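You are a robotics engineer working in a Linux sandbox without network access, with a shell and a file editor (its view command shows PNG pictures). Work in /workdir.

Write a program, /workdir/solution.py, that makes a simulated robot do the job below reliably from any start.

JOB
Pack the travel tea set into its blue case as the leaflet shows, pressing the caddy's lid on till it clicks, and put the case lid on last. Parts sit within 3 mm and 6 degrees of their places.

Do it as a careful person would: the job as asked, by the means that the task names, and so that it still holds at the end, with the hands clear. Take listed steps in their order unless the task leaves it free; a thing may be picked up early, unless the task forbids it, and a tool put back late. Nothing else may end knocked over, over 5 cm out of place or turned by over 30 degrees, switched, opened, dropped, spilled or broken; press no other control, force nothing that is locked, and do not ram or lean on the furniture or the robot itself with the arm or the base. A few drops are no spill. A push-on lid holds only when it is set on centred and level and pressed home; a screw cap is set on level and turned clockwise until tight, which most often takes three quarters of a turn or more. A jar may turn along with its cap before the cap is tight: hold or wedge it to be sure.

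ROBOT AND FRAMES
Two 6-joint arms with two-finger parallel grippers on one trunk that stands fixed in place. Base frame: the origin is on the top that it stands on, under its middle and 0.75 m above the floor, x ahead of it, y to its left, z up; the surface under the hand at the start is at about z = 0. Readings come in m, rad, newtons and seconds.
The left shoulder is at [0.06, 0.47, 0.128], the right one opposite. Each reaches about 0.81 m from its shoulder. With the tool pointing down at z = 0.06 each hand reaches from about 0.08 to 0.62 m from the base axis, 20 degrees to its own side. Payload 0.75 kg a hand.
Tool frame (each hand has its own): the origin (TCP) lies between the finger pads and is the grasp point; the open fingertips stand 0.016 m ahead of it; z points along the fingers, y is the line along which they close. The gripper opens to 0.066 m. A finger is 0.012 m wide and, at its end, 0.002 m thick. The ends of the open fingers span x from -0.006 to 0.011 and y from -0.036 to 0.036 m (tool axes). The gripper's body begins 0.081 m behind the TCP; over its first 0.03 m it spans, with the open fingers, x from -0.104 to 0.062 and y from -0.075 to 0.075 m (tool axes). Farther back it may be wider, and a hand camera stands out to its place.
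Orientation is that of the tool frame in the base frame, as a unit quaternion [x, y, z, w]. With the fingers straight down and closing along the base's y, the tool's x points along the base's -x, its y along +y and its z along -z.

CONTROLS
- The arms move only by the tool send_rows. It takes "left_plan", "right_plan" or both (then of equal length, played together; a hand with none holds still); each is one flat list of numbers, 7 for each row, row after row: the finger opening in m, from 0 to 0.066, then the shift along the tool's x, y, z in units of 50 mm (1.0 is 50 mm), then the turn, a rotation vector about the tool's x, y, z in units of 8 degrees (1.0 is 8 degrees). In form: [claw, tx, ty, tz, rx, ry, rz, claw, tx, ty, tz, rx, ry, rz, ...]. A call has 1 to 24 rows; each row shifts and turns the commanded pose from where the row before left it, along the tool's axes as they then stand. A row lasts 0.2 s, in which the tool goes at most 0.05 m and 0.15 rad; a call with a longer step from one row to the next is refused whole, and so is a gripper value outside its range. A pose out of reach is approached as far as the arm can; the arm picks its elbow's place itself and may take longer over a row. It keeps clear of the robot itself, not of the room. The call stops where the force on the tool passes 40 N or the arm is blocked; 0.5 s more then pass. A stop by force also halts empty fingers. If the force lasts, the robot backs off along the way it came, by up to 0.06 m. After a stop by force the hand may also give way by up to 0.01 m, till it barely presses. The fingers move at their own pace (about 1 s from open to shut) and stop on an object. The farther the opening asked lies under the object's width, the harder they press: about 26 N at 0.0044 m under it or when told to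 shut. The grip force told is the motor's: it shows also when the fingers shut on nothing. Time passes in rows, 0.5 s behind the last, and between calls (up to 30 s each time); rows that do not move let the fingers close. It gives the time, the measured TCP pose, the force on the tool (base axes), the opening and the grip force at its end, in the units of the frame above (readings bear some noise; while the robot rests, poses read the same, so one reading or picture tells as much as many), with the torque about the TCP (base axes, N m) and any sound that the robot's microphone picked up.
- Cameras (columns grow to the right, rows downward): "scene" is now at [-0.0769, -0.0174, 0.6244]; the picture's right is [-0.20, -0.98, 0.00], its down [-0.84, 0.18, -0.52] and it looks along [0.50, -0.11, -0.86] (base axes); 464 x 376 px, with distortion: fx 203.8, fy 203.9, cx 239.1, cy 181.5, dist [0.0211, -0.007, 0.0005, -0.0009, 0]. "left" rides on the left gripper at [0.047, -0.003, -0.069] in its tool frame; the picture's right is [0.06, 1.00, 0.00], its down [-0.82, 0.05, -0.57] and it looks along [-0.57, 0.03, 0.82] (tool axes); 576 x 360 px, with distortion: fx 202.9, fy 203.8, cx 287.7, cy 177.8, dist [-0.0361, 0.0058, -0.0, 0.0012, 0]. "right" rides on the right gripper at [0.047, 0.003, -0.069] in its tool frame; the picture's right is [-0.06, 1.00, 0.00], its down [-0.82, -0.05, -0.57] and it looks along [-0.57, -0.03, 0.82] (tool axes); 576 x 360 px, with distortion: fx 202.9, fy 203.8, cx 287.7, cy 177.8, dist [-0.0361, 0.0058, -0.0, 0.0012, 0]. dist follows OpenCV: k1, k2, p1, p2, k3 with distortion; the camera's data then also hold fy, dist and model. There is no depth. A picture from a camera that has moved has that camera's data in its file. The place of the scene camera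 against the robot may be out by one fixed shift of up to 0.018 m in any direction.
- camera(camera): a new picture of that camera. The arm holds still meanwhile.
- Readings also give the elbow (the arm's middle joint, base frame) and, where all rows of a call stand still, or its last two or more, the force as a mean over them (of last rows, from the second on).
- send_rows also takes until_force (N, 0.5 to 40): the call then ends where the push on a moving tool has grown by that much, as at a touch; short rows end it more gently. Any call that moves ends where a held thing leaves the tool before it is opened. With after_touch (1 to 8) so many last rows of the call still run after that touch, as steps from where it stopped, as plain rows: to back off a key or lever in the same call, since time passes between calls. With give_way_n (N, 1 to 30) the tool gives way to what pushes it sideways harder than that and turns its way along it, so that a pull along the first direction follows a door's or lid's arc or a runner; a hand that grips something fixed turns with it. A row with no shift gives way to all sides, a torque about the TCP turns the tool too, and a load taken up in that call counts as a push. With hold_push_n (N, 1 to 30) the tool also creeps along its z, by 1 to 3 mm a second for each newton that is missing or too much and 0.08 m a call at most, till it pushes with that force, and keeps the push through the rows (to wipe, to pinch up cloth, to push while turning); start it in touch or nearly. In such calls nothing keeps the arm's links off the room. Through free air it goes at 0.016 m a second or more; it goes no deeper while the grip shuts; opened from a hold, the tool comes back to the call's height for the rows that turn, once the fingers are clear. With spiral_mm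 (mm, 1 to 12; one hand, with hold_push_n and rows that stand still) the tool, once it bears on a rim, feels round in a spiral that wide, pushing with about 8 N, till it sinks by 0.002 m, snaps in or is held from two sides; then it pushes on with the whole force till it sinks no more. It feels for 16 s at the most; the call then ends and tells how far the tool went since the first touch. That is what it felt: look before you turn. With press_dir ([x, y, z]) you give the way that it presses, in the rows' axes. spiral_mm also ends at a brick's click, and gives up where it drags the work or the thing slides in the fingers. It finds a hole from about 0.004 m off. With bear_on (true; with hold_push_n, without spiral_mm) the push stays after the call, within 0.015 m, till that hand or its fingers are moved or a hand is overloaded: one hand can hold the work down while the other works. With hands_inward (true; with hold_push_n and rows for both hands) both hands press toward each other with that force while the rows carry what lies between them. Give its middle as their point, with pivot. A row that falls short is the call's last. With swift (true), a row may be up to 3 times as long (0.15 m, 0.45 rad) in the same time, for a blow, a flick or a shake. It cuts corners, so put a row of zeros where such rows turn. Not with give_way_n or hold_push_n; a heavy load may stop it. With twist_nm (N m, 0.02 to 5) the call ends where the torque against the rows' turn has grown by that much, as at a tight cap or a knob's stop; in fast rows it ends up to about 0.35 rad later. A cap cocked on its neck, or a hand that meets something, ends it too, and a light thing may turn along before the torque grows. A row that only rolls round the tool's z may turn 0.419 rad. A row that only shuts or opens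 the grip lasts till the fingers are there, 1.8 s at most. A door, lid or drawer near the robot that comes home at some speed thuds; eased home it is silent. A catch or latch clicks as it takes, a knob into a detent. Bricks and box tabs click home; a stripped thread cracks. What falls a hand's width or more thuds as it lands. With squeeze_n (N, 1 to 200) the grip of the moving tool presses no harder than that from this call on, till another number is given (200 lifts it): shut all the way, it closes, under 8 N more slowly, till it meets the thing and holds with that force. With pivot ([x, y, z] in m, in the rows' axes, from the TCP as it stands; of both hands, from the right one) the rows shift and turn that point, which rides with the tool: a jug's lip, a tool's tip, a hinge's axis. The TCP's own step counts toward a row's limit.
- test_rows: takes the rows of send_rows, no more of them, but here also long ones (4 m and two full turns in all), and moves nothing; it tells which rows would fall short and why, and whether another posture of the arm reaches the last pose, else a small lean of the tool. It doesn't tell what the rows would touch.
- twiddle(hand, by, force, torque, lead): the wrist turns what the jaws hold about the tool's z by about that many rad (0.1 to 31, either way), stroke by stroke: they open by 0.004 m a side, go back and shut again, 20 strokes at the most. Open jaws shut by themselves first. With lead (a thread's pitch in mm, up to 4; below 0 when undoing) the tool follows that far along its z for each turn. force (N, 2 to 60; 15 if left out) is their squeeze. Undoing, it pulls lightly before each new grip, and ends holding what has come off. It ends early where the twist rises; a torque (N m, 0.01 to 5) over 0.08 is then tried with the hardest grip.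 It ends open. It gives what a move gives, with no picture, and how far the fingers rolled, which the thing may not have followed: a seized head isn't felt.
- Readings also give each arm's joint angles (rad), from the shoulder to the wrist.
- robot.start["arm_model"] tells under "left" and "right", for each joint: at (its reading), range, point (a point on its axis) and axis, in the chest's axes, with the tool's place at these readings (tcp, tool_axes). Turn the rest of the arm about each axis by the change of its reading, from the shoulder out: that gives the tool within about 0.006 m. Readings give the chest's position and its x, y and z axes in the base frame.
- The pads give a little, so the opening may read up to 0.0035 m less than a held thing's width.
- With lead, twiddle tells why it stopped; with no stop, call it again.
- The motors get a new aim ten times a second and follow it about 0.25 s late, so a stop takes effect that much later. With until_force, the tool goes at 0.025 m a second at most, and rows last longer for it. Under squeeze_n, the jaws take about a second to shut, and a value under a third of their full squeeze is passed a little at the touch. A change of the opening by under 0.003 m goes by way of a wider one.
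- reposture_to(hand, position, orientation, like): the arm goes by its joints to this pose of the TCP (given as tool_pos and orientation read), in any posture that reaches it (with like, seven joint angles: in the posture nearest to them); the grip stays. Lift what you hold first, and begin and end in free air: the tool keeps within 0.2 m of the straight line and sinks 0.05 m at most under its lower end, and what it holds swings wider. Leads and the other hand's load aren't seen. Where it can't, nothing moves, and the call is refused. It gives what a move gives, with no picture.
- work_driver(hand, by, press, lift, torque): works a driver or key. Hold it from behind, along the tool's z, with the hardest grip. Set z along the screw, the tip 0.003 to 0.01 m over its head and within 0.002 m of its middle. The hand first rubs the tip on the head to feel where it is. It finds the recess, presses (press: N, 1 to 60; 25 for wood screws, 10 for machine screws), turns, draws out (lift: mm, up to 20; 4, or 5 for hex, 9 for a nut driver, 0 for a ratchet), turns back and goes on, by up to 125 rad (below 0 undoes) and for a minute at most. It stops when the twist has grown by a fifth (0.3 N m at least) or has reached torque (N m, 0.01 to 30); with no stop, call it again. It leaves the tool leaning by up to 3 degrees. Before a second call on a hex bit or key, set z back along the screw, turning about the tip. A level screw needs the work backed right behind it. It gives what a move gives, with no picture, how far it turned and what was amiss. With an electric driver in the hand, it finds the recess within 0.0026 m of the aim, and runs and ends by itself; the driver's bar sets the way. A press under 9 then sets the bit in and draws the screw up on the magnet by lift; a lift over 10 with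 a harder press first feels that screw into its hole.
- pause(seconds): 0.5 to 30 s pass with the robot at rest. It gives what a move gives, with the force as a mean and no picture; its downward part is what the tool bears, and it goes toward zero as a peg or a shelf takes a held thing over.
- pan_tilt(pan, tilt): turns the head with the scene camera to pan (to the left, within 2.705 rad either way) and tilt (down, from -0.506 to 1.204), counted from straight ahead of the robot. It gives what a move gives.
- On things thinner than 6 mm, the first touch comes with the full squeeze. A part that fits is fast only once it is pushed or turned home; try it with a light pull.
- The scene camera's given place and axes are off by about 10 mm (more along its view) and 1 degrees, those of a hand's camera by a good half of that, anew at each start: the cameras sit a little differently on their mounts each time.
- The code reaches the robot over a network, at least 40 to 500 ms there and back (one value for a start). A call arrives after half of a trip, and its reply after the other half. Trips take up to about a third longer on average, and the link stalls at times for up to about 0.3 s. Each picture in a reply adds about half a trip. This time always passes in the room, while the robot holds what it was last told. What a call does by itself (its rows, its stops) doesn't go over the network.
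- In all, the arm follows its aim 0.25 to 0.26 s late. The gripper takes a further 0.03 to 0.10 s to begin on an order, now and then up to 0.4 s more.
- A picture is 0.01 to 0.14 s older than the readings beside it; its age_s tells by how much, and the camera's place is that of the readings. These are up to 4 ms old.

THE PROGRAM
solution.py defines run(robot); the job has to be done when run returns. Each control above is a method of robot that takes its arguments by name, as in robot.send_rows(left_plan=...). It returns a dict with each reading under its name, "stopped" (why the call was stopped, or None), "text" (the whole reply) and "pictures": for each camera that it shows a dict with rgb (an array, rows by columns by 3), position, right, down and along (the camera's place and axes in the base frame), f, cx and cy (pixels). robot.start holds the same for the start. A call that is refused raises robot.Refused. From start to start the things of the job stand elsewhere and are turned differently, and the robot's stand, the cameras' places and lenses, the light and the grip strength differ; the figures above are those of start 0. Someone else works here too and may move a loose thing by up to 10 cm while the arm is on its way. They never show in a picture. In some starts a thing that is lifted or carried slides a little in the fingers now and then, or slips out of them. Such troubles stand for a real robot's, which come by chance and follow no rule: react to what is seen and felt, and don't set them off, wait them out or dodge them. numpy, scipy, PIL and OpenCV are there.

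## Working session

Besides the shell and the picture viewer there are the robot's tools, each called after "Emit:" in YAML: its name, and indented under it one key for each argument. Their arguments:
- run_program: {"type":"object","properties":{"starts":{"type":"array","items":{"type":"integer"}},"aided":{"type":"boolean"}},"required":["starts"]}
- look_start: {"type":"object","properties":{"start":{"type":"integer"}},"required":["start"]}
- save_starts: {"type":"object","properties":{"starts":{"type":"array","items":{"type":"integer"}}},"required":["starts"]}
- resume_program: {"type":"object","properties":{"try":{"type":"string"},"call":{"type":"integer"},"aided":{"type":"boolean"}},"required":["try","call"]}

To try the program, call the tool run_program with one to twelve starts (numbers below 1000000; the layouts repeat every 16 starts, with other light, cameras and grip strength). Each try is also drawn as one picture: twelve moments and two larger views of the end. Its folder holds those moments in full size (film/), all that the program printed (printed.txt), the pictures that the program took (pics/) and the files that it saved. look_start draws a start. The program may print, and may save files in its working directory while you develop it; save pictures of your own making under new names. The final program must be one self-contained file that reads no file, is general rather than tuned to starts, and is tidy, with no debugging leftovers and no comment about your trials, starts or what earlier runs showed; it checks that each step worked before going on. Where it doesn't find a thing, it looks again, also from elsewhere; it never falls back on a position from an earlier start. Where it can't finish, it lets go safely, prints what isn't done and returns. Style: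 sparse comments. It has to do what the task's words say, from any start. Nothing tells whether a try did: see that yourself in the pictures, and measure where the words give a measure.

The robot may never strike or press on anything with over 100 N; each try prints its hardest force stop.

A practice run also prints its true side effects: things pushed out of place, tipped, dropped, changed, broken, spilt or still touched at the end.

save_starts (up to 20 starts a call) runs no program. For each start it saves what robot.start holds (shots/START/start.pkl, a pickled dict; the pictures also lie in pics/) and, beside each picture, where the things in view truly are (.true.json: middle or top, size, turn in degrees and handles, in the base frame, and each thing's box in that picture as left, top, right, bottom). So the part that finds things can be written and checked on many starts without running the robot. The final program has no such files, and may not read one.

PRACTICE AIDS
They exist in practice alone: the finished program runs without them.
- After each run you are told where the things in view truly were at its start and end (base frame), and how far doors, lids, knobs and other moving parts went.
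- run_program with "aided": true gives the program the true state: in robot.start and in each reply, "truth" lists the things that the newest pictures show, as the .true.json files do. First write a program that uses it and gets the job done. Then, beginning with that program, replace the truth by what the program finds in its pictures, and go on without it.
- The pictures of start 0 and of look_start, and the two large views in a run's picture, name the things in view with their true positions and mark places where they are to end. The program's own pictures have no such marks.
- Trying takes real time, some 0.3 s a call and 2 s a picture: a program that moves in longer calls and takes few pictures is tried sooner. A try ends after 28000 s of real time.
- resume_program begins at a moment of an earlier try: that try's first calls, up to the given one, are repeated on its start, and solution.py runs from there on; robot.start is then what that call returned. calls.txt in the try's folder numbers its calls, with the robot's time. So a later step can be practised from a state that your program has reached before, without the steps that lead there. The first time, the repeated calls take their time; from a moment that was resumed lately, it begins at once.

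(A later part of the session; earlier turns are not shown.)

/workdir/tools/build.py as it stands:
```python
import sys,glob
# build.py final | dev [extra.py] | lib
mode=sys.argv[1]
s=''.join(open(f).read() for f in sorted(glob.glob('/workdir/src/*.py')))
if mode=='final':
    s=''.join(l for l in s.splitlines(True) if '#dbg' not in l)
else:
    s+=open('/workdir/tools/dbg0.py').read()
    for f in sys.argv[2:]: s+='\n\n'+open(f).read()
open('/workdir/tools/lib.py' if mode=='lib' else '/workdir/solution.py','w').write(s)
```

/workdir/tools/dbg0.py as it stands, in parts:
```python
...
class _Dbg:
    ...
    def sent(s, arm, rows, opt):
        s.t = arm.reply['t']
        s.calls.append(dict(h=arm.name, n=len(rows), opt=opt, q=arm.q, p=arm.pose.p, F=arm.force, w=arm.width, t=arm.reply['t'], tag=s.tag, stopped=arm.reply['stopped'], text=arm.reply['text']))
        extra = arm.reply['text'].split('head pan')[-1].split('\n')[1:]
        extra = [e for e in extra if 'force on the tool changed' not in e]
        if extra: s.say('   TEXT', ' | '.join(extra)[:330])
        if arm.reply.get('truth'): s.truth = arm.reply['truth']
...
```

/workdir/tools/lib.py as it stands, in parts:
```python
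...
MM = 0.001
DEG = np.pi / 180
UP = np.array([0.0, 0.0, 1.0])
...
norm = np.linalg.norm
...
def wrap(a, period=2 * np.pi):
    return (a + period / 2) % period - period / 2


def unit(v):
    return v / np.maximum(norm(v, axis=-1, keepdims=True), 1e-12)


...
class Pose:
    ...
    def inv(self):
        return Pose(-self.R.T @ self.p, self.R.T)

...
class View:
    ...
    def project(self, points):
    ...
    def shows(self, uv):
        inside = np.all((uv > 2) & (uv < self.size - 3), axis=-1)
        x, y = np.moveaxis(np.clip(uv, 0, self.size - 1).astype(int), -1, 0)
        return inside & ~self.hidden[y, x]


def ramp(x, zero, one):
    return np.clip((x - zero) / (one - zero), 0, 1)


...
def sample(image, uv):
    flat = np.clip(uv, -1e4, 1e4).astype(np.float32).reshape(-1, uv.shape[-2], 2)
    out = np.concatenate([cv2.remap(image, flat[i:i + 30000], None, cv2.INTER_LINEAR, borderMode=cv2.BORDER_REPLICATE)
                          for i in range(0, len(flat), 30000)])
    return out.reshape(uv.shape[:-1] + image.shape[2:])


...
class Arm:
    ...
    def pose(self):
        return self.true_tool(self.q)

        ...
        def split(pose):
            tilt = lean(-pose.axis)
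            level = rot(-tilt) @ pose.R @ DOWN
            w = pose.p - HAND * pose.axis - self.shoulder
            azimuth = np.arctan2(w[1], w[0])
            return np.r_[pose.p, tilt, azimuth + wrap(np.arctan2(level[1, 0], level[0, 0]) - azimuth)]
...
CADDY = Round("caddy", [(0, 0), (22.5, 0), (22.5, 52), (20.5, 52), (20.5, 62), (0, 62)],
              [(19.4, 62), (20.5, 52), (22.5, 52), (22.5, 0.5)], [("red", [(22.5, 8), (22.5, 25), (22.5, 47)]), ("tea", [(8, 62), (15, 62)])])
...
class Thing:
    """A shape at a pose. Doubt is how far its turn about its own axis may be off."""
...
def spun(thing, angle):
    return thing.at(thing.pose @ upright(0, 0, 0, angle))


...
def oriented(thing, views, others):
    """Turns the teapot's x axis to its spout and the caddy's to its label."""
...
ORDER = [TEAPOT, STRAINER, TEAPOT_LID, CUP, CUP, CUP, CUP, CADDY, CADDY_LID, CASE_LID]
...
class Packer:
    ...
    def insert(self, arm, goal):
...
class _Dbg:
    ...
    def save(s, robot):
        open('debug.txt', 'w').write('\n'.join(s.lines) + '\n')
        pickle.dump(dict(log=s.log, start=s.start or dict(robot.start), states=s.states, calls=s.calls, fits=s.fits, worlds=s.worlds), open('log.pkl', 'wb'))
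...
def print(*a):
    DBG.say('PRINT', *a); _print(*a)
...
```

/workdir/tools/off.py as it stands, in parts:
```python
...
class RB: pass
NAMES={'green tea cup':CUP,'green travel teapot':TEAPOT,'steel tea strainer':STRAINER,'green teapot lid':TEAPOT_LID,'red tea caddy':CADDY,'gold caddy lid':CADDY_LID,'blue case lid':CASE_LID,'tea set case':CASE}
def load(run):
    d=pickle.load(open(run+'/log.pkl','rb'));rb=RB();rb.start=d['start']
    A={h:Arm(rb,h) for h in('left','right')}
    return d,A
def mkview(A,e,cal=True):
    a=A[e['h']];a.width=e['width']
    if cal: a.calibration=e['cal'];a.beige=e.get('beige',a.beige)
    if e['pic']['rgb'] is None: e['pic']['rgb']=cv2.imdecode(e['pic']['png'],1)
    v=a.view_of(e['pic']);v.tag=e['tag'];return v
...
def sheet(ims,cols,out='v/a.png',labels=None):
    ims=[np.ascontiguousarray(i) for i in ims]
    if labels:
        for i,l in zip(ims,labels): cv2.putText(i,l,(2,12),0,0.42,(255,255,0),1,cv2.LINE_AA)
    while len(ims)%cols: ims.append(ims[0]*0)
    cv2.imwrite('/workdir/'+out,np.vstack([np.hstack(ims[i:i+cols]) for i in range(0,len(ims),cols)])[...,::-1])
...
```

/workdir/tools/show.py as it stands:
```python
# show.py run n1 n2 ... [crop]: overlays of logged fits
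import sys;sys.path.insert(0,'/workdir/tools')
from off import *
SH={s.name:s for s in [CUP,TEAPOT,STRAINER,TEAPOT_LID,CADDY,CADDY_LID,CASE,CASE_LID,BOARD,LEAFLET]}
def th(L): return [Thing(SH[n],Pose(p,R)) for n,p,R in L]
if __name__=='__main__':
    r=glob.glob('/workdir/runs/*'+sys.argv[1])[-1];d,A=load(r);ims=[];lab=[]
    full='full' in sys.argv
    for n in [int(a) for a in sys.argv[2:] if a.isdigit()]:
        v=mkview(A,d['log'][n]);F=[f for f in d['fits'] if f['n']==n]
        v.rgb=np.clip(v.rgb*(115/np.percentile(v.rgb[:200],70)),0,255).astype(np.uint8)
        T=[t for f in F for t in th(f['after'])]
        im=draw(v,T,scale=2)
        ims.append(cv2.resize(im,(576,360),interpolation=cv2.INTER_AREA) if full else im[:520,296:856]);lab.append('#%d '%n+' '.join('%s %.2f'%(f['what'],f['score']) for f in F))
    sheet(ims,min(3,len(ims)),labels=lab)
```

```bash
cd /workdir && sed -i "s/extra = \[e for e in extra if 'force on the tool changed' not in e\]/extra = [e for e in extra if 'force on the tool changed' not in e and not e.startswith('stops so far')]/" tools/dbg0.py && cat src/45_search.py && cat tools/mshow.py
```

```text
TURNS = np.arange(0, 360, 2) * DEG


def grid(radius, step):
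    g = np.arange(-int(radius / step), int(radius / step) + 1) * step
    offsets = np.stack(np.meshgrid(g, g, [0.0]), -1).reshape(-1, 3)
    return offsets[norm(offsets, axis=1) <= radius + 1e-9]


def colour_match(thing, views, others, offsets=np.zeros((1, 3))):
    total, count = np.zeros(len(offsets)), 0.0
    for view in views:
        for colour, spots in thing.shape.paint:
            points = thing.pose(spots)
            points = points[in_sight(points, view, [thing, *others])]
            if len(points):
                total += view.colour_at(points + offsets[:, None], colour).sum(1) / len(spots)
                count += len(points) / len(spots)
    return total / (count + 0.05)


def edge_match(thing, views, others, offsets=np.zeros((1, 3)), lines=None):
    total, count = np.zeros(len(offsets)), 10
    for view in views:
        points, _, n = outline(thing, view, others, lines)
        if len(points):
            total += (sample(view.edge_map, view.project(points + offsets[:, None])) * doubled(n)).sum((1, 2))
            count += len(points)
    return total / count


def best_views(thing, views, others, count=4):
    """The views that show most of the thing from nearest."""
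    points = thing.hull[::7]
    shares = [in_sight(points, view, others).mean() for view in views]
    ranked = sorted(zip(shares, views), key=lambda sv: -sv[0] ** 2 / norm(sv[1].pose.p - thing.middle))
    return [view for share, view in ranked[:count] if share > 0.25]


def resting(shape, spot, R, level=0.0, over=1):
    """The pose with this turn that has the part's middle (or, with over=2, its top) over the spot, and its lowest point that high."""
    pose = Pose(-over * R @ shape.middle, R)
    return pose.shifted(spot + (level - pose(shape.hull)[:, 2].min()) * UP)


def standing_poses(shape, spot):
    """Upright on the table or the board, or leaning on the board's edge."""
    if shape is CASE_LID:
        return [resting(shape, spot, rot_z(a), 6 * MM) for a in np.arange(0, 180, 6) * DEG]
    return ([resting(shape, spot, np.eye(3), level) for level in (0, BOARD_TOP)]
            + [resting(shape, spot, rot(19 * DEG * way), over=2) for way in RING[::5]])


def fallen_poses(shape, middle):
    tilts = ((40, 4), (65, 4)) if shape in (TEAPOT_LID, CADDY_LID) else ((40, 4), (65, 4), (87, 1), (125, 4), (180, 40))
    turns = [rot(tilt * DEG * way) for tilt, every in tilts for way in RING[::every]]
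    return [Pose(middle - R @ shape.middle, R) for R in turns]


def peaks(places, merit, apart, count):
    merit, spots = merit.copy(), []
    while len(spots) < count and merit.any():
        spots.append(places[merit.argmax()])
        merit[(norm(places - spots[-1], axis=1) < apart) & (places[:, 2] == spots[-1][2])] = 0
    return spots


def standing_spots(shape, views, others, places, count):
    """The places where the shape's colours, and for round parts their rims, gather in the views."""
    for other in pieces(others):
        if isinstance(other.shape, Round):
            places = places[norm(places + shape.middle + 5 * MM * UP - other.middle, axis=1) > 0.024]
    colour, weight, weights = np.zeros(len(places)), np.full(len(places), 0.5), []
    for view in views:
        seen = in_sight(places + shape.height * UP, view, others) / (0.1 + norm(places - view.pose.p, axis=1)) ** 2 / 6
        paint = shape.paint if shape is CADDY else shape.paint[:1]
        values = [view.colour_at(places[:, None] + spots[::2] + 5 * MM * UP, name).mean(1) for name, spots in paint]
        colour, weight = colour + seen * np.max(values, 0), weight + seen
        weights.append(seen)
    merit = colour / weight
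    keep = np.flatnonzero(merit > 0.2)
    places, merit = places[keep], merit[keep]
    if shape is not CASE_LID and len(keep):
        rim, rims = shape.top[::2] + 5 * MM * UP, np.zeros(len(keep))
        for view, seen in zip(views, weights):
            uv = view.project(places[:, None] + rim)
            along = unit(np.roll(uv, 1, 1) - np.roll(uv, -1, 1))
            rims -= seen[keep] * (sample(cv2.GaussianBlur(view.edge_map, (0, 0), 1.2), uv) * doubled(along)).sum(2).mean(1)
        merit *= 0.03 + np.maximum(rims / weight[keep], 0)
    return peaks(places, merit, 0.85 * shape.bound, count)


def fallen_spots(shape, views, others, places, count):
    """The points about which the views show a patch of the shape's colour that no known part accounts for."""
    size = min(shape.radius, shape.height / 2)
    middles, disc = places + (size + 6 * MM) * UP, np.vstack([0.5 * RING[::10], RING[::4]]) * size
    colour, weight = np.zeros(len(places)), np.full(len(places), 0.5)
    for view in views:
        seen = np.flatnonzero(in_sight(middles + size * UP / 2, view, others))
        if len(seen):
            points = middles[seen, None] + disc @ view.pose.R.T
            known = silhouettes(view, [thing.hull for thing in pieces(others) if isinstance(thing.shape, Round)])
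            free = (1 - sample(known, view.project(points))) / (0.1 + norm(points - view.pose.p, axis=-1)) ** 2 / 6
            colour[seen] += (free * view.colour_at(points, shape.paint[0][0])).mean(1)
            weight[seen] += free.mean(1)
    merit = colour / weight
    return peaks(middles, merit * (merit > 0.25), 1.2 * size, count)


def judge(thing, views, others):
    """Sets the thing's score from its edges, its colours and how it rests."""
    low = thing.hull[:, 2].min()
    afloat = max(min([low - BOARD_TOP] + [o.distance(thing.hull).min() for o in others if o.shape is not LEAFLET]), -low, 0)
    thing.score *= np.sqrt(ramp(colour_match(thing, views, others)[0], 0.1, 0.75)) * ramp(afloat, 9 * MM, 3 * MM)
    return thing


def promising(shape, poses, views, others, offsets):
    """For each pose its merit, and the shape shifted to where it matches best."""
    ranked = []
    for pose in poses:
        thing = Thing(shape, pose)
        merit = edge_match(thing, views, others, offsets) + (3 if shape is CASE_LID else 0.4) * colour_match(thing, views, others, offsets)
        ranked.append((merit.max(), thing.at(pose.shifted(offsets[merit.argmax()]))))
    return ranked


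def leaders(ranked, count):
    return [thing for _, thing in sorted(ranked, key=lambda entry: -entry[0])[:count]]


def best_fit(guesses, views, others, reaches):
    return max((judge(fit(guess, views, others, RESTING, reaches), views, others) for guess in guesses), key=lambda thing: thing.score)


def identify(shape, spot, views, others):
    """The best fit of the shape standing about this spot."""
    poses = standing_poses(shape, spot)
    views = best_views(Thing(shape, poses[0]), views, others)
    ranked = promising(shape, poses, views, others, grid(0.05, 6 * MM) if shape is CASE_LID else grid(0.016, 2.5 * MM))
    reaches = (12, 9, 6, 4, 3, 2, 1.5) if shape is CASE_LID else (4, 3, 2, 2, 1.5, 1.5)
    return best_fit({*leaders(ranked[:2], 1), *leaders(ranked, 2)}, views, others, reaches)


def identify_fallen(shape, middle, views, others):
    """Parts mostly stand, so a fallen one has to fit better to be believed."""
    poses = fallen_poses(shape, middle)
    views = best_views(Thing(shape, poses[0]), views, others)
    offsets = np.vstack([grid(0.016, 2.5 * MM) + dz * UP for dz in (-6 * MM, 0, 6 * MM)])
    guesses = [fit(guess, views, others, reaches=(5, 4, 3)) for guess in leaders(promising(shape, poses, views, others, offsets), 8)]
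    thing = best_fit(guesses, views, others, (3, 2, 1.5, 1.5))
    thing.score *= 0.85
    return thing


def identify_leaning(lid, views, others):
    """A dropped case lid may lean on something; an upright fit still gets its handle right."""
    views, handle = best_views(lid, views, others), CASE_LID.BAR_HEIGHT * UP
    poses = [Pose(lid.pose(handle), rot(tilt) @ rot_z(lid.pose.yaw)) @ Pose(-handle) for tilt in grid(45 * DEG, 6 * DEG)]
    guesses = [fit(guess, views, others, reaches=(16, 12, 9)) for guess in leaders(promising(CASE_LID, poses, views, others, grid(0.02, 0.01)), 8)]
    return best_fit(guesses, views, others, (6, 4, 3, 2, 1.5))


def lying(thing):
    return thing.pose.tilt > 40 * DEG


def stood_up(thing):
    """The upright pose with the same top, which is the best seen part."""
    top = thing.shape.height * UP
    return upright(*(thing.pose(top) - top), thing.pose.yaw)


def spun(thing, angle):
    return thing.at(thing.pose @ upright(0, 0, 0, angle))


def silhouettes(view, clouds):
    mask = np.zeros(view.rgb.shape[:2], np.uint8)
    for points in clouds:
        if view.pose.inv()(points)[:, 2].min() > 0.01:
            cv2.fillConvexPoly(mask, cv2.convexHull(np.clip(view.project(points), -3000, 3000).round().astype(np.int32)), 1)
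    return cv2.dilate(mask, np.ones((3, 3), np.uint8))


def spout_merit(pot, views, others):
    """For each turn, how well the spout's edges and its colour beside the body show."""
    root, tip, radius = Teapot.SPOUT
    probes = np.vstack([tip + t * (root - tip) + 0.7 * radius * RING[::10] for t in (0, 0.15, 0.3)])
    points = np.array([spun(pot, a).pose(probes) for a in TURNS])
    mint = [pot.pose(TEAPOT.body)] + [o.hull for o in pieces(others) if o.shape in (CUP, TEAPOT_LID)]
    total, weight = np.zeros(len(TURNS)), np.full(len(TURNS), 4.0)
    for view in views:
        uv = view.project(points)
        w = in_sight(points.reshape(-1, 3), view, others).reshape(uv.shape[:2]) * (1 - sample(silhouettes(view, mint), uv))
        w = w * 0.2 / norm(view.pose.p - pot.middle)
        total, weight = total + (w * view.colour_at(points, "mint")).sum(1), weight + w.sum(1)
    return total / weight + [edge_match(spun(pot, a), views, others, lines=TEAPOT.spout_edges)[0] for a in TURNS]


def label_merit(caddy, views, others):
    """For each turn, how well a pale label on that side of the red caddy fits."""
    ways = np.stack([np.cos(TURNS), np.sin(TURNS), 0 * TURNS], -1)
    evidence, weight = np.zeros(len(TURNS)), np.full(len(TURNS), 0.3)
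    for view, height in product(views, (30 * MM, 35 * MM, 40 * MM)):
        points = caddy.pose(ways * CADDY.radius + height * UP)
        rays = view.pose.p - points
        facing = (unit(rays) * (ways @ caddy.pose.R.T)).sum(1)
        w = in_sight(points, view, others) * ramp(facing, 0.08, 0.4) * 0.2 / norm(rays, axis=1)
        evidence, weight = evidence + w * (1 - 2 * view.colour_at(points, "red")), weight + w
    return np.where(np.abs(wrap(TURNS[:, None] - TURNS)) < 63 * DEG, 1, -1) @ (evidence / weight) / 25


def oriented(thing, views, others):
    """Turns the teapot's x axis to its spout and the caddy's to its label."""
    if thing.shape not in (TEAPOT, CADDY):
        return thing
    views = best_views(thing, views, others, 6)
    merit = (spout_merit if thing.shape is TEAPOT else label_merit)(thing, views, others)
    DBG.merit = merit #dbg
    good = TURNS[merit > merit.max() - 0.15]
    best = TURNS[merit.argmax()] if thing.shape is TEAPOT else np.angle(np.exp(1j * good).sum())
    thing = spun(thing, best)
    thing.doubt = np.abs(wrap(good - best)).max()
    return fit(thing, views, others, RESTING, (2, 1.5, 1.5)) if thing.shape is TEAPOT and views else thing


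def winners(candidates, wanted, others):
    """The best fit wins each place."""
    wanted, found = list(wanted), []
    for thing in sorted(candidates, key=lambda t: -t.score):
        free = all(other.distance(thing.hull).min() > -7 * MM and (other.shape is CASE or norm(other.middle - thing.middle) > 0.024)
                   for other in pieces([*found, *others]))
        if thing.shape in wanted and thing.score > SURE and free:
            wanted.remove(thing.shape)
            found.append(thing)
    return found


def without(shapes, things):
    shapes = list(shapes)
    for thing in things:
        shapes.remove(thing.shape)
    return shapes


def search(wanted, views, others, places):
    """Finds as many of the wanted shapes as it can. What isn't plainly seen standing may have fallen over."""
    candidates = []
    for shape in dict.fromkeys(wanted):
        rivals = sum(other.paint[0][0] == shape.paint[0][0] for other in wanted)
        spots = standing_spots(shape, views, others, places, 2 * rivals + 3)
        candidates += [identify(shape, spot, views, others) for spot in spots]
    plain = [thing for thing in winners(candidates, wanted, others) if thing.score > PLAIN]
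    for shape in dict.fromkeys(without(wanted, plain)):
        known = others + plain
        if shape is CASE_LID:
            candidates += [identify_leaning(lid, views, known) for lid in leaders([(t.support, t) for t in candidates if t.shape is shape], 2)]
        else:
            candidates += [identify_fallen(shape, spot, views, known) for spot in fallen_spots(shape, views, known, places, 4)]
    DBG.cands = candidates #dbg
    return winners(candidates, wanted, others)


def find_flat(guess, views, others, turn=12):
    """Slides and turns the board, the leaflet or the case over the table till it matches."""
    views, offsets, ranked = best_views(guess, views, others, 8), grid(0.13, 6 * MM), []
    for yaw in np.arange(-turn, turn + 1, 4) * DEG:
        thing = guess.at(Pose(guess.pose.p, rot_z(yaw) @ guess.pose.R))
        merit = colour_match(thing, views, others, offsets)
        ranked.append((merit.max(), thing.at(thing.pose.shifted(offsets[merit.argmax()]))))
    return fit(leaders(ranked, 1)[0], views, others, (0.01, 0.01, 1e-4, 1e-4, 1e-4, 0.05), (7, 5, 4, 3, 2, 1.5))
# mshow.py run:n ... : overlays from several runs, with the true tilt
import sys;sys.path.insert(0,'/workdir/tools')
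from show import *
ims=[];lab=[];C={}
for a in sys.argv[1:]:
    r,n=a.split(':');n=int(n);r=glob.glob('/workdir/runs/*'+r)[-1]
    d,A=C[r]=C.get(r) or load(r)
    v=mkview(A,d['log'][n]);F=[f for f in d['fits'] if f['n']==n]
    v.rgb=np.clip(v.rgb*(115/np.percentile(v.rgb[:200],70)),0,255).astype(np.uint8)
    T=[t for f in F[:1] for t in th(f['after'])]
    tr=min([t for t in d['log'][n]['truth'] or [] if T and NAMES.get(t['name']) is T[0].shape],key=lambda t:norm(np.array(t['centre'])-T[0].middle),default=None)
    ims.append(draw(v,T,scale=2)[:480,336:816]);lab.append(a[-10:]+' '+' '.join('%s %.2f'%(f['what'],f['score']) for f in F[:1])+(' tilt %.0f true %s d%s'%(T[0].pose.tilt/DEG,tr['tilt'],((T[0].middle-tr['centre'])*1000).round().astype(int)) if tr else ''))
sheet(ims,min(4,len(ims)),labels=lab)
```

```bash
cd /workdir && cat > tools/tyaw.py <<'EOF'
# tyaw.py run name: believed and true yaw at each fit
import sys;sys.path.insert(0,'/workdir/tools')
from off import *
r=glob.glob('/workdir/runs/*'+sys.argv[1])[-1];d=pickle.load(open(r+'/log.pkl','rb'));S={s.name:s for s in ORDER}[sys.argv[2]]
for f in d['fits']:
    if f['after'][0][0]!=S.name: continue
    T=[t for t in d['log'][f['n']]['truth'] or [] if NAMES.get(t['name']) is S]
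    b,a=Pose(*f['before'][0][1:]),Pose(*f['after'][0][1:])
    print(f['n'],f['what'],'s %.2f'%f['score'],'before %.1f after %.1f'%(b.yaw/DEG,a.yaw/DEG),'true',[(t['yaw'],t['tilt']) for t in T])
EOF
python3 tools/tyaw.py 024_start1018 teapot; python3 tools/tyaw.py 024_start1027 caddy; grep -n -A60 "PLAN caddy at" runs/024_start1027/debug.txt | cut -c1-170 | grep -v " down \| free \| low " | head -50; for p in 015 016 019 020; do python3 tools/verify.py $p | grep -o "cadd([^)]*)\|teap([^)]*)" | sed 's/(.* y/ /;s/)//' | tr '\n' ' '; echo; done
```

```text
14 look s 0.70 before -86.4 after -84.9 true [(-84.0, 17)]
15 look s 0.71 before -84.6 after -84.3 true [(-84.0, 17)]
16 hand s 0.64 before -84.3 after -84.9 true [(-84.0, 17)]
17 hand s 0.50 before 134.9 after 133.4 true [(132.0, 3)]
18 look s 0.56 before 135.0 after 133.0 true [(134.0, 0)]
19 look s 0.56 before 132.9 after 133.1 true [(134.0, 0)]
20 hand s 0.61 before 133.0 after -146.4 true [(134.0, 0)]
21 hand s 0.61 before -150.4 after -141.3 true [(130.0, 0)]
22 look s 0.53 before -150.0 after -148.5 true [(121.0, 0)]
23 look s 0.59 before 121.5 after 121.4 true [(121.0, 0)]
24 look s 0.61 before 121.4 after 121.0 true [(121.0, 0)]
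25 hand s 0.57 before 121.0 after 120.8 true [(121.0, 0)]
26 hand s 0.57 before -89.9 after -89.8 true [(-90.0, 0)]
27 hand s 0.56 before -90.2 after -90.3 true [(-90.0, 0)]
28 set s 0.63 before -89.9 after -90.3 true [(-90.0, 0)]
56 look s 0.48 before -84.0 after -84.0 true [(-2.0, 0)]
57 look s 0.54 before -82.0 after -82.0 true [(-2.0, 0)]
58 hand s 0.71 before -84.9 after -84.9 true [(-2.0, 0)]
59 hand s 0.57 before -179.6 after -179.6 true [(-97.0, 1)]
60 hand s 0.59 before -179.9 after -179.9 true [(-97.0, 1)]
61 set s 0.47 before -179.5 after 178.5 true [(-97.0, 0)]
221: 388 PLAN caddy at [312.7 126.8   9.0] tilt 0 right cost 5.5 pitch -27 yaw 96->0 direct
222- 392   #56 look caddy s=0.48 n=63 [-0.2 -1.1 -0.2] [-2.1 -0.4  0.0]
223- 394   #57 look caddy s=0.54 n=141 [-0.0 -0.2 -0.6] [-0.2  0.4 -0.0]
229- 402   grasp error [ 0.6  0.8 -0.3] width 43.40 32.60
230- 403   #58 hand caddy s=0.71 n=0 [-0.4  1.3  1.3] [ 0.6 -0.3 -0.0] [1.4 0.4 6.3]
232- 411   #59 hand caddy s=0.57 n=0 [-0.5  0.0  0.2] [0.2 0.3 0.0] [1.7 0.3 5.9]
233- 411   #59 case case s=0.41 n=116 [-0.2 -0.1 -0.3] [0.1 0.5 0.0]
234- 415   hover error [-0.4 -0.9 -2.3 -0.5  0.3 -0.1]
235- 415   #60 hand caddy s=0.59 n=0 [ 0.0 -0.0 -0.0] [-0.0  0.0  0.0] [1.6 0.3 6.0]
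236- 415   #60 case case s=0.44 n=117 [-0.0 -0.0  0.1] [-0.0  0.0 -0.1]
237- 417   hover error [ 0.0 -0.4 -0.4  0.2 -0.2 -0.2]
247- 426   left 0.01
248- 431   level 0.47 0.87
249- 431   #61 set caddy s=0.47 n=0 [ 0.0 -0.3 -1.0] [ 0.3  0.3 -2.0]
250- 431   #61 case case s=0.42 n=140 [0.0 0.1 1.0] [ 0.1  0.2 -0.1]
251- 431   seated [ 1.6  0.9 -1.4] 0.24 1.68
252- 431 checkpoint 342 caddy lid
253- 431 PLAN caddy lid at [220.9  32.4   8.5] tilt 0 right cost 5.8 pitch 0 yaw 90->-62 direct
254- 436   #62 look caddy lid s=0.43 n=0 [-1.3  1.2 -1.5] [ 9.7 -4.7 -0.0]
255- 438   #63 look caddy lid s=0.40 n=54 [1.0 0.5 0.5] [ 4.8 -3.5 -0.0]
259- 445   grasp error [-2.6 -0.6 -0.3] width 45.00 33.50
260- 446   #64 hand caddy lid s=0.46 n=25 [-0.4  0.1  1.6] [ 2.8 -1.0  0.0] [1.7 0.4 9.6]
262- 454   #65 hand caddy lid s=0.51 n=26 [-0.1  0.1  1.4] [ 5.5  1.3 -0.1] [1.9 0.4 8.1]
263- 454   #65 case case s=0.45 n=161 [ 0.0  0.0 -0.2] [-0.1 -0.4  0.3]
264- 458   hover error [ 0.8  1.6  0.4  0.2 -0.1  0.1]
265- 458   #66 hand caddy lid s=0.45 n=24 [-0.1 -0.1 -0.2] [0.1 0.1 0.0] [1.8 0.3 8.3]
266- 458   #66 case case s=0.48 n=144 [ 0.1 -0.3  0.1] [ 0.1 -0.4  0.3]
267- 461   hover error [-0.1 -0.3 -1.1  0.1  0.1  0.3]
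273- 467    TEXT heard: snap
275- 468   left 0.63
276- 472   level 0.40 0.96
277- 472   #67 set caddy lid s=0.40 n=30 [-0.4  0.3 -0.9] [-0.1  0.2  0.0]
278- 472   #67 case case s=0.47 n=132 [ 0.1 -0.2 -0.2] [0.1 0.0 0.2]
279- 472   seated [0.0 0.6 0.2] 0.16 0.00
280- 472 checkpoint 377 case lid
281- 477   #68 case case s=0.40 n=360 [-0.4  0.2 -0.3] [-0.1  0.2 -0.0]
teap -88 cadd -90 
teap -89 cadd -91 teap -89 cadd -91 teap -89 cadd -93 teap -91 cadd -91 teap -90 cadd -92 teap -88 cadd -91 teap -89 cadd -92 
teap -88 cadd -90 teap -89 cadd -89 teap -90 cadd -92 teap -87 cadd -89 teap -89 cadd -92 teap -90 cadd -91 teap -88 cadd 54 
teap -89 cadd -91 teap -91 cadd -89 teap -89 cadd -90 teap -90 cadd -90 teap -90 cadd -92 teap -87 cadd -91 teap -90 cadd -91 teap -90 cadd -91 Traceback (most recent call last):
  File "/workdir/tools/verify.py", line 5, in <module>
    d=pickle.load(open(r+'/log.pkl','rb'));ns=[f['n'] for f in d['fits'] if f['what']=='look' and f['after'][0][0]=='case lid']
                  ~~~~^^^^^^^^^^^^^^^^^^^
FileNotFoundError: [Errno 2] No such file or directory: '/workdir/runs/015_start10/log.pkl'
```

```bash
cd /workdir && python3 tools/mshow.py 024_start1018:20 024_start1030:62 024_start1030:63 024_start1027:56 024_start1027:57 024_start1027:58 024_start1027:60 024_start1027:61; cat src/10_geom.py | sed -n 95,192p
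```

```text
        level = rot(-lean(self.axis)) @ self.R
        return np.arctan2(level[1, 0], level[0, 0])


def upright(x, y, z, yaw=0.0):
    return Pose((x, y, z), rot_z(yaw))


def tool_pose(p, yaw, pitch=0.0, roll=0.0):
    """Fingers down, the camera looking toward yaw; pitch swings the fingers that way."""
    return Pose(p, rot_z(yaw) @ rot([roll, 0, 0]) @ rot_y(-pitch) @ DOWN)


class View:
    """One picture of a hand camera, with the joint readings that it was taken at."""

    def __init__(self, picture, arm, q):
        self.rgb = np.asarray(picture["rgb"])
        self.f = np.array([picture["f"], picture.get("fy", picture["f"])])
        self.centre = np.array([picture["cx"], picture["cy"]])
        self.dist = np.array(picture.get("dist", np.zeros(5)), float)
        self.size = np.array(self.rgb.shape[1::-1])
        self.arm, self.q = arm, q
        self.place()
        self.hidden = arm.finger_mask(self)
        self.light = cv2.GaussianBlur(((self.rgb.astype(np.float32) + 10) / 100) ** 2.2, (0, 0), 0.6)
        self.grain = 0.03 + 2.5 * np.median(steepness(self.light[:, :-1], self.light[:, 1:])[1][~self.hidden[:, 1:]])

    def place(self):
        self.tool = self.arm.true_tool(self.q)
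        self.pose = self.tool @ self.arm.true_mount()

    def tints(self):
        """Red and blue against green, in logarithms."""
        level = np.log(cv2.GaussianBlur(self.rgb.astype(np.float32), (0, 0), 0.7) + 6)
        return level[..., ::2] - level[..., 1:2]

    @cached_property
    def colours(self):
        """For each of the set's colours, how well each pixel matches it (0 to 255)."""
        red, blue = np.moveaxis(self.tints() - self.arm.beige.astype(np.float32), -1, 0)
        green, glare = -red - blue / 2, ramp(self.rgb.min(2).astype(np.float32), 200, 240)
        maps = {"mint": ramp(green, 0.04, 0.13) * ramp(blue, -0.02, 0.06) * ramp(blue, 0.36, 0.27),
                "tea": ramp(green, 0.08, 0.16) * ramp(np.abs(blue + 0.02), 0.15, 0.08),
                "red": ramp(red + np.minimum(blue, 0) / 3, 0.12, 0.25),
                "gold": np.maximum(ramp(blue, -0.3, -0.5) * ramp(red, 0.5, 0.35), 0.7 * glare),
                "steel": ramp(np.abs(blue - 0.22), 0.18, 0.1) * ramp(np.abs(green + 0.03), 0.13, 0.06),
                "blue": ramp(blue, 0.33, 0.42),
                "dark": ramp(blue, 0.2, 0.3),
                "tan": ramp(red, 0.03, 0.09) * ramp(np.abs(blue + 0.07), 0.16, 0.08),
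                "paper": ramp(np.hypot(red + 0.07, blue - 0.22), 0.14, 0.07) * ramp(self.light[..., 1], 0.6, 1.0),
                "beige": ramp(np.hypot(red, blue), 0.16, 0.08)}
        maps.update({"not " + colour: 1 - maps[colour] for colour in ("mint", "blue", "paper", "beige")})
        return {colour: (255 * match).astype(np.uint8) for colour, match in maps.items()}

    def colour_at(self, points, colour):
        return sample(self.colours[colour], self.project(points)) / 255

    @cached_property
    def edge_map(self):
        """Edge clarity times (cos, sin) of twice the normal's angle."""
        scale = 4 * (2 * self.light.mean(2, keepdims=True)) ** 0.75
        gx, gy = cv2.Sobel(self.light, -1, 1, 0) / scale, cv2.Sobel(self.light, -1, 0, 1) / scale
        xx, yy, xy = (gx * gx).sum(2), (gy * gy).sum(2), (gx * gy).sum(2)
        return cv2.GaussianBlur(np.dstack([xx - yy, 2 * xy]) / (xx + yy + np.float32(4 * self.grain) ** 2)[..., None], (0, 0), 0.8)

    def project(self, points):
        v = (points - self.pose.p) @ self.pose.R
        z = np.maximum(v[..., 2], 1e-3)
        x, y = v[..., 0] / z, v[..., 1] / z
        r2 = np.minimum(x * x + y * y, 4.0)
        k1, k2, p1, p2, k3 = self.dist
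        scale = 1 + r2 * (k1 + r2 * (k2 + r2 * k3))
        u = x * scale + 2 * p1 * x * y + p2 * (r2 + 2 * x * x)
        w = y * scale + p1 * (r2 + 2 * y * y) + 2 * p2 * x * y
        return np.stack([u, w], -1) * self.f + self.centre

    def shows(self, uv):
        inside = np.all((uv > 2) & (uv < self.size - 3), axis=-1)
        x, y = np.moveaxis(np.clip(uv, 0, self.size - 1).astype(int), -1, 0)
        return inside & ~self.hidden[y, x]


def ramp(x, zero, one):
    return np.clip((x - zero) / (one - zero), 0, 1)


def steepness(a, b):
    """The step in light between two samples, plain and weighed against their brightness."""
    step = norm(a - b, axis=-1)
    return step, step / (a + b).mean(-1) ** 0.75


def sample(image, uv):
    flat = np.clip(uv, -1e4, 1e4).astype(np.float32).reshape(-1, uv.shape[-2], 2)
    out = np.concatenate([cv2.remap(image, flat[i:i + 30000], None, cv2.INTER_LINEAR, borderMode=cv2.BORDER_REPLICATE)
                          for i in range(0, len(flat), 30000)])
    return out.reshape(uv.shape[:-1] + image.shape[2:])
```

View /workdir/v/a.png

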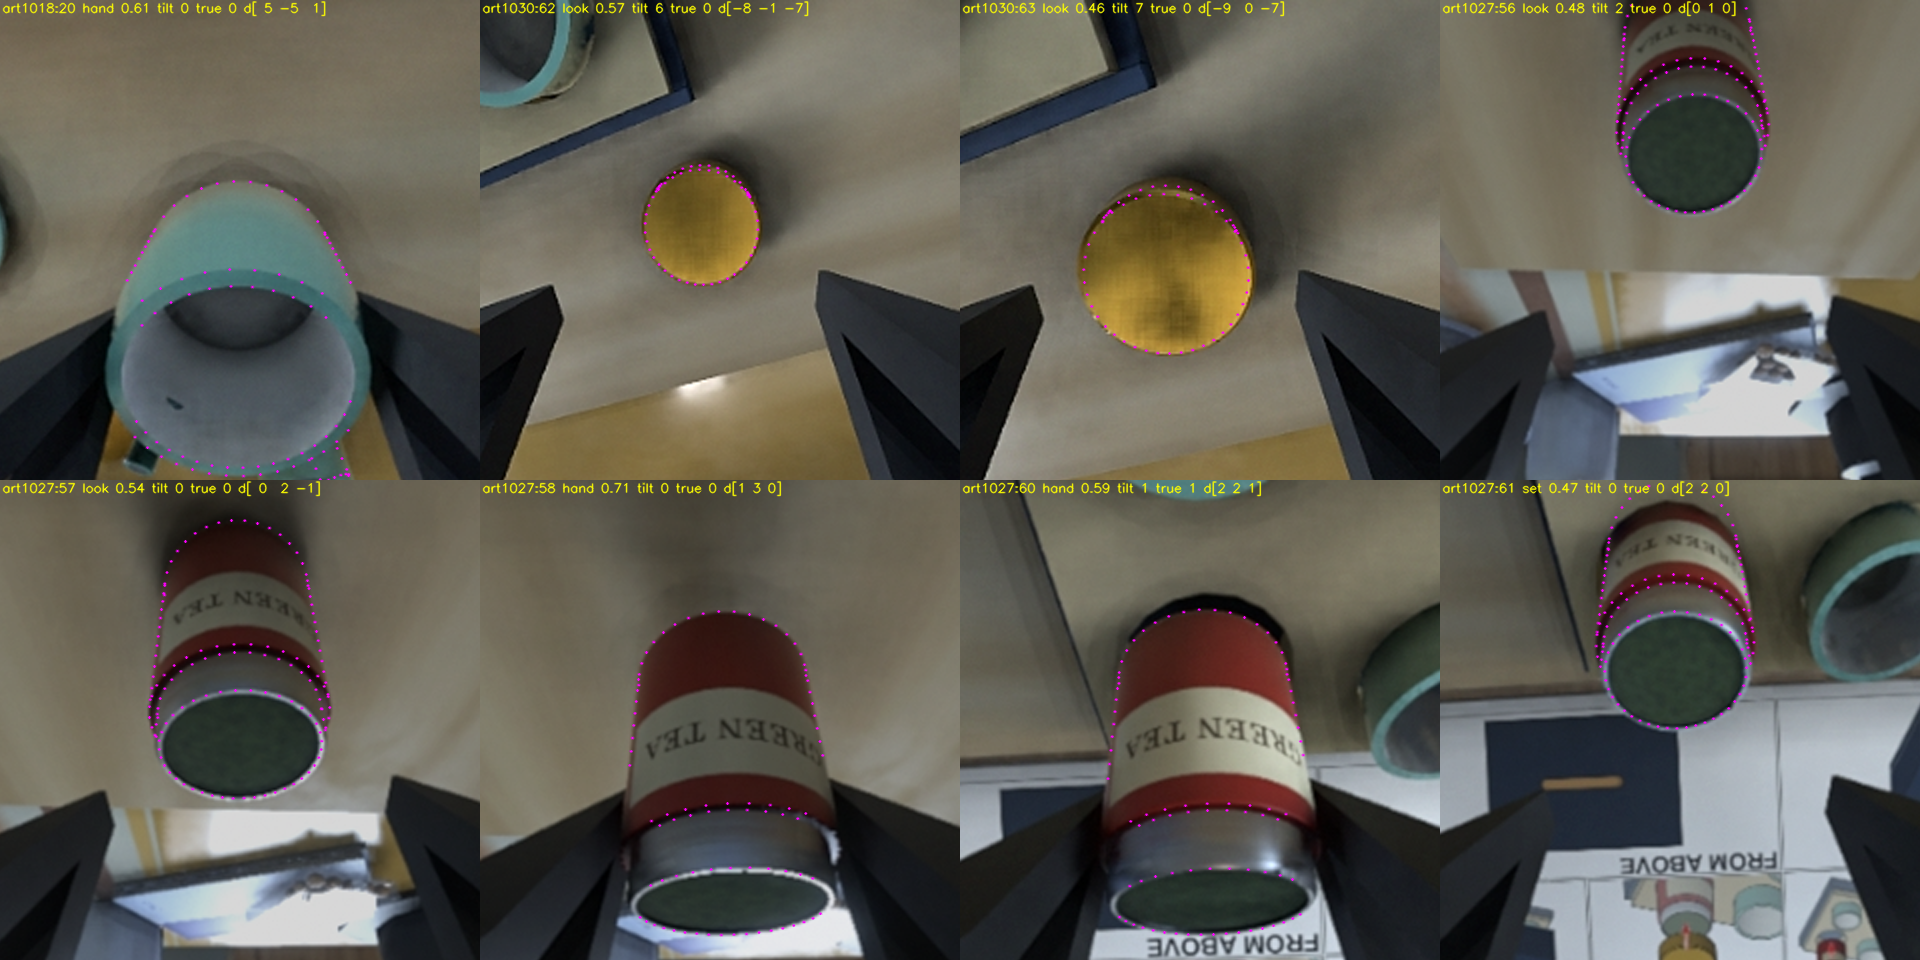

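```bash
cd /workdir && cat > tools/tlabel.py <<'EOF'
# dataset: views of the caddy with fitted pose and true yaw
import sys;sys.path.insert(0,'/workdir/tools')
from show import *
out=[]
for r in sorted(sum([glob.glob('/workdir/runs/'+p+'*') for p in sys.argv[1:]],[])):
    if not os.path.exists(r+'/log.pkl'): continue
    d,A=load(r)
    for f in d['fits']:
        if f['after'][0][0]!='caddy' or f['score']<0.35: continue
        e=d['log'][f['n']];T=[t for t in e['truth'] or [] if NAMES.get(t['name']) is CADDY]
        if not T or T[0]['tilt']>6: continue
        c=th(f['after'])[0]
        if c.pose.tilt>8*DEG or norm(c.middle-T[0]['centre'])>0.015: continue
        v=mkview(A,e);true=(T[0]['yaw']-90)*DEG
        out.append(dict(run=r.split('/')[-1],n=f['n'],what=f['what'],pose=(c.pose.p,c.pose.R),true=true,others=f['others'],e=e,start=d['start'],belief=wrap(c.pose.yaw-true)))
for o in out: o['start']={k:(v if k!='pictures' else {h:{**p,'rgb':None} for h,p in v.items()}) for k,v in o['start'].items() if k!='truth'};o['e']={**o['e'],'truth':None,'pic':{**o['e']['pic'],'rgb':None}}
pickle.dump(out,open('/tmp/label.pkl','wb'));print(len(out))
EOF
python3 tools/tlabel.py 015 016 018 019 020 024
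cat > tools/tlabel2.py <<'EOF'
import sys;sys.path.insert(0,'/workdir/tools')
from show import *
np.set_printoptions(precision=1,suppress=True,linewidth=200,floatmode='fixed')
D=pickle.load(open('/tmp/label.pkl','rb'))
def get(o):
    rb=RB();rb.start=o['start'];A={h:Arm(rb,h) for h in('left','right')};v=mkview(A,o['e']);c=Thing(CADDY,Pose(*o['pose']));c=spun(c,o['true']-c.pose.yaw)
    return v,c,th(o['others'])
if __name__=='__main__':
    ims=[];lab=[];acc=0;wt=0;rows=[]
    a=np.arange(-100,100,0.5)*DEG;h=np.arange(52,10,-0.2)*MM
    for i,o in enumerate(D):
        v,c,oth=get(o);ways=np.stack([np.cos(a),np.sin(a),0*a],-1);P=c.pose(ways[None]*CADDY.radius+h[:,None,None]*UP)
        face=(unit(v.pose.p-P)*(ways@c.pose.R.T)).sum(-1);w=ramp(face,0.1,0.4)*v.shows(v.project(P))
        im=sample(v.rgb,v.project(P)).astype(float);az=c.pose.inv()(v.pose.p);az=np.arctan2(az[1],az[0])/DEG
        t=oriented(c,[v],oth);rows.append([az,wrap(t.pose.yaw-c.pose.yaw)/DEG,t.doubt/DEG,o['belief']/DEG,o['what']=='set'])
        if w.sum()>15000:
            g=im/np.percentile(im[...,1][w>0.5],85);k=w*(0.1/norm(v.pose.p-c.middle))**4;acc=acc+g*k[...,None];wt=wt+k
            if i%4==0: ims.append(np.clip(g*190*(w[...,None]>0),0,255).astype(np.uint8));lab.append('%s %d az%.0f e%.0f~%.0f'%(o['run'][-6:],o['n'],*rows[-1][:3]))
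    mean=np.clip(acc/(wt[...,None]+1e-6)*190,0,255).astype(np.uint8);np.save('/tmp/labelmean.npy',acc/(wt[...,None]+1e-6))
    sheet([mean]+ims[:19],4,labels=['mean']+lab[:19]);R=np.array(rows)
    for lo,hi in((0,15),(15,30),(30,60),(60,100),(100,130),(130,181)):
        S=R[(abs(R[:,0])>=lo)&(abs(R[:,0])<hi)];C=S[S[:,2]<10];e=C[:,1]*np.sign(C[:,0])
        print(lo,hi,len(S),'certain',len(C),*(('mean %.1f sd %.1f'%(e.mean(),e.std()),np.sort(e)[[0,1,-2,-1]]) if len(C)>3 else ()))
    print('belief at set',np.sort(R[R[:,4]==1,3]))
EOF
python3 tools/tlabel2.py
```

```text
328
0 15 16 certain 8 mean 7.2 sd 1.6 [ 6.0  6.0 10.0 10.0]
15 30 8 certain 1
30 60 109 certain 77 mean -0.3 sd 1.1 [-2.0 -2.0  2.0  5.0]
60 100 165 certain 141 mean -1.1 sd 1.1 [-4.0 -4.0  2.0  2.0]
100 130 17 certain 0
130 181 13 certain 0
belief at set [-147.4   -2.3   -1.8   -1.0   -0.8   -0.5   -0.3   -0.3   -0.3   -0.3   -0.2   -0.2   -0.2   -0.1   -0.0    0.0    0.0    0.1    0.1    0.1    0.1    0.2    0.2    0.5    0.6    0.7    0.7    0.7
    0.9    0.9    1.0    1.1    1.2    1.2    1.3    1.4    1.5    1.6    1.8    1.8    1.9    1.9    2.4    2.7    5.5]
```

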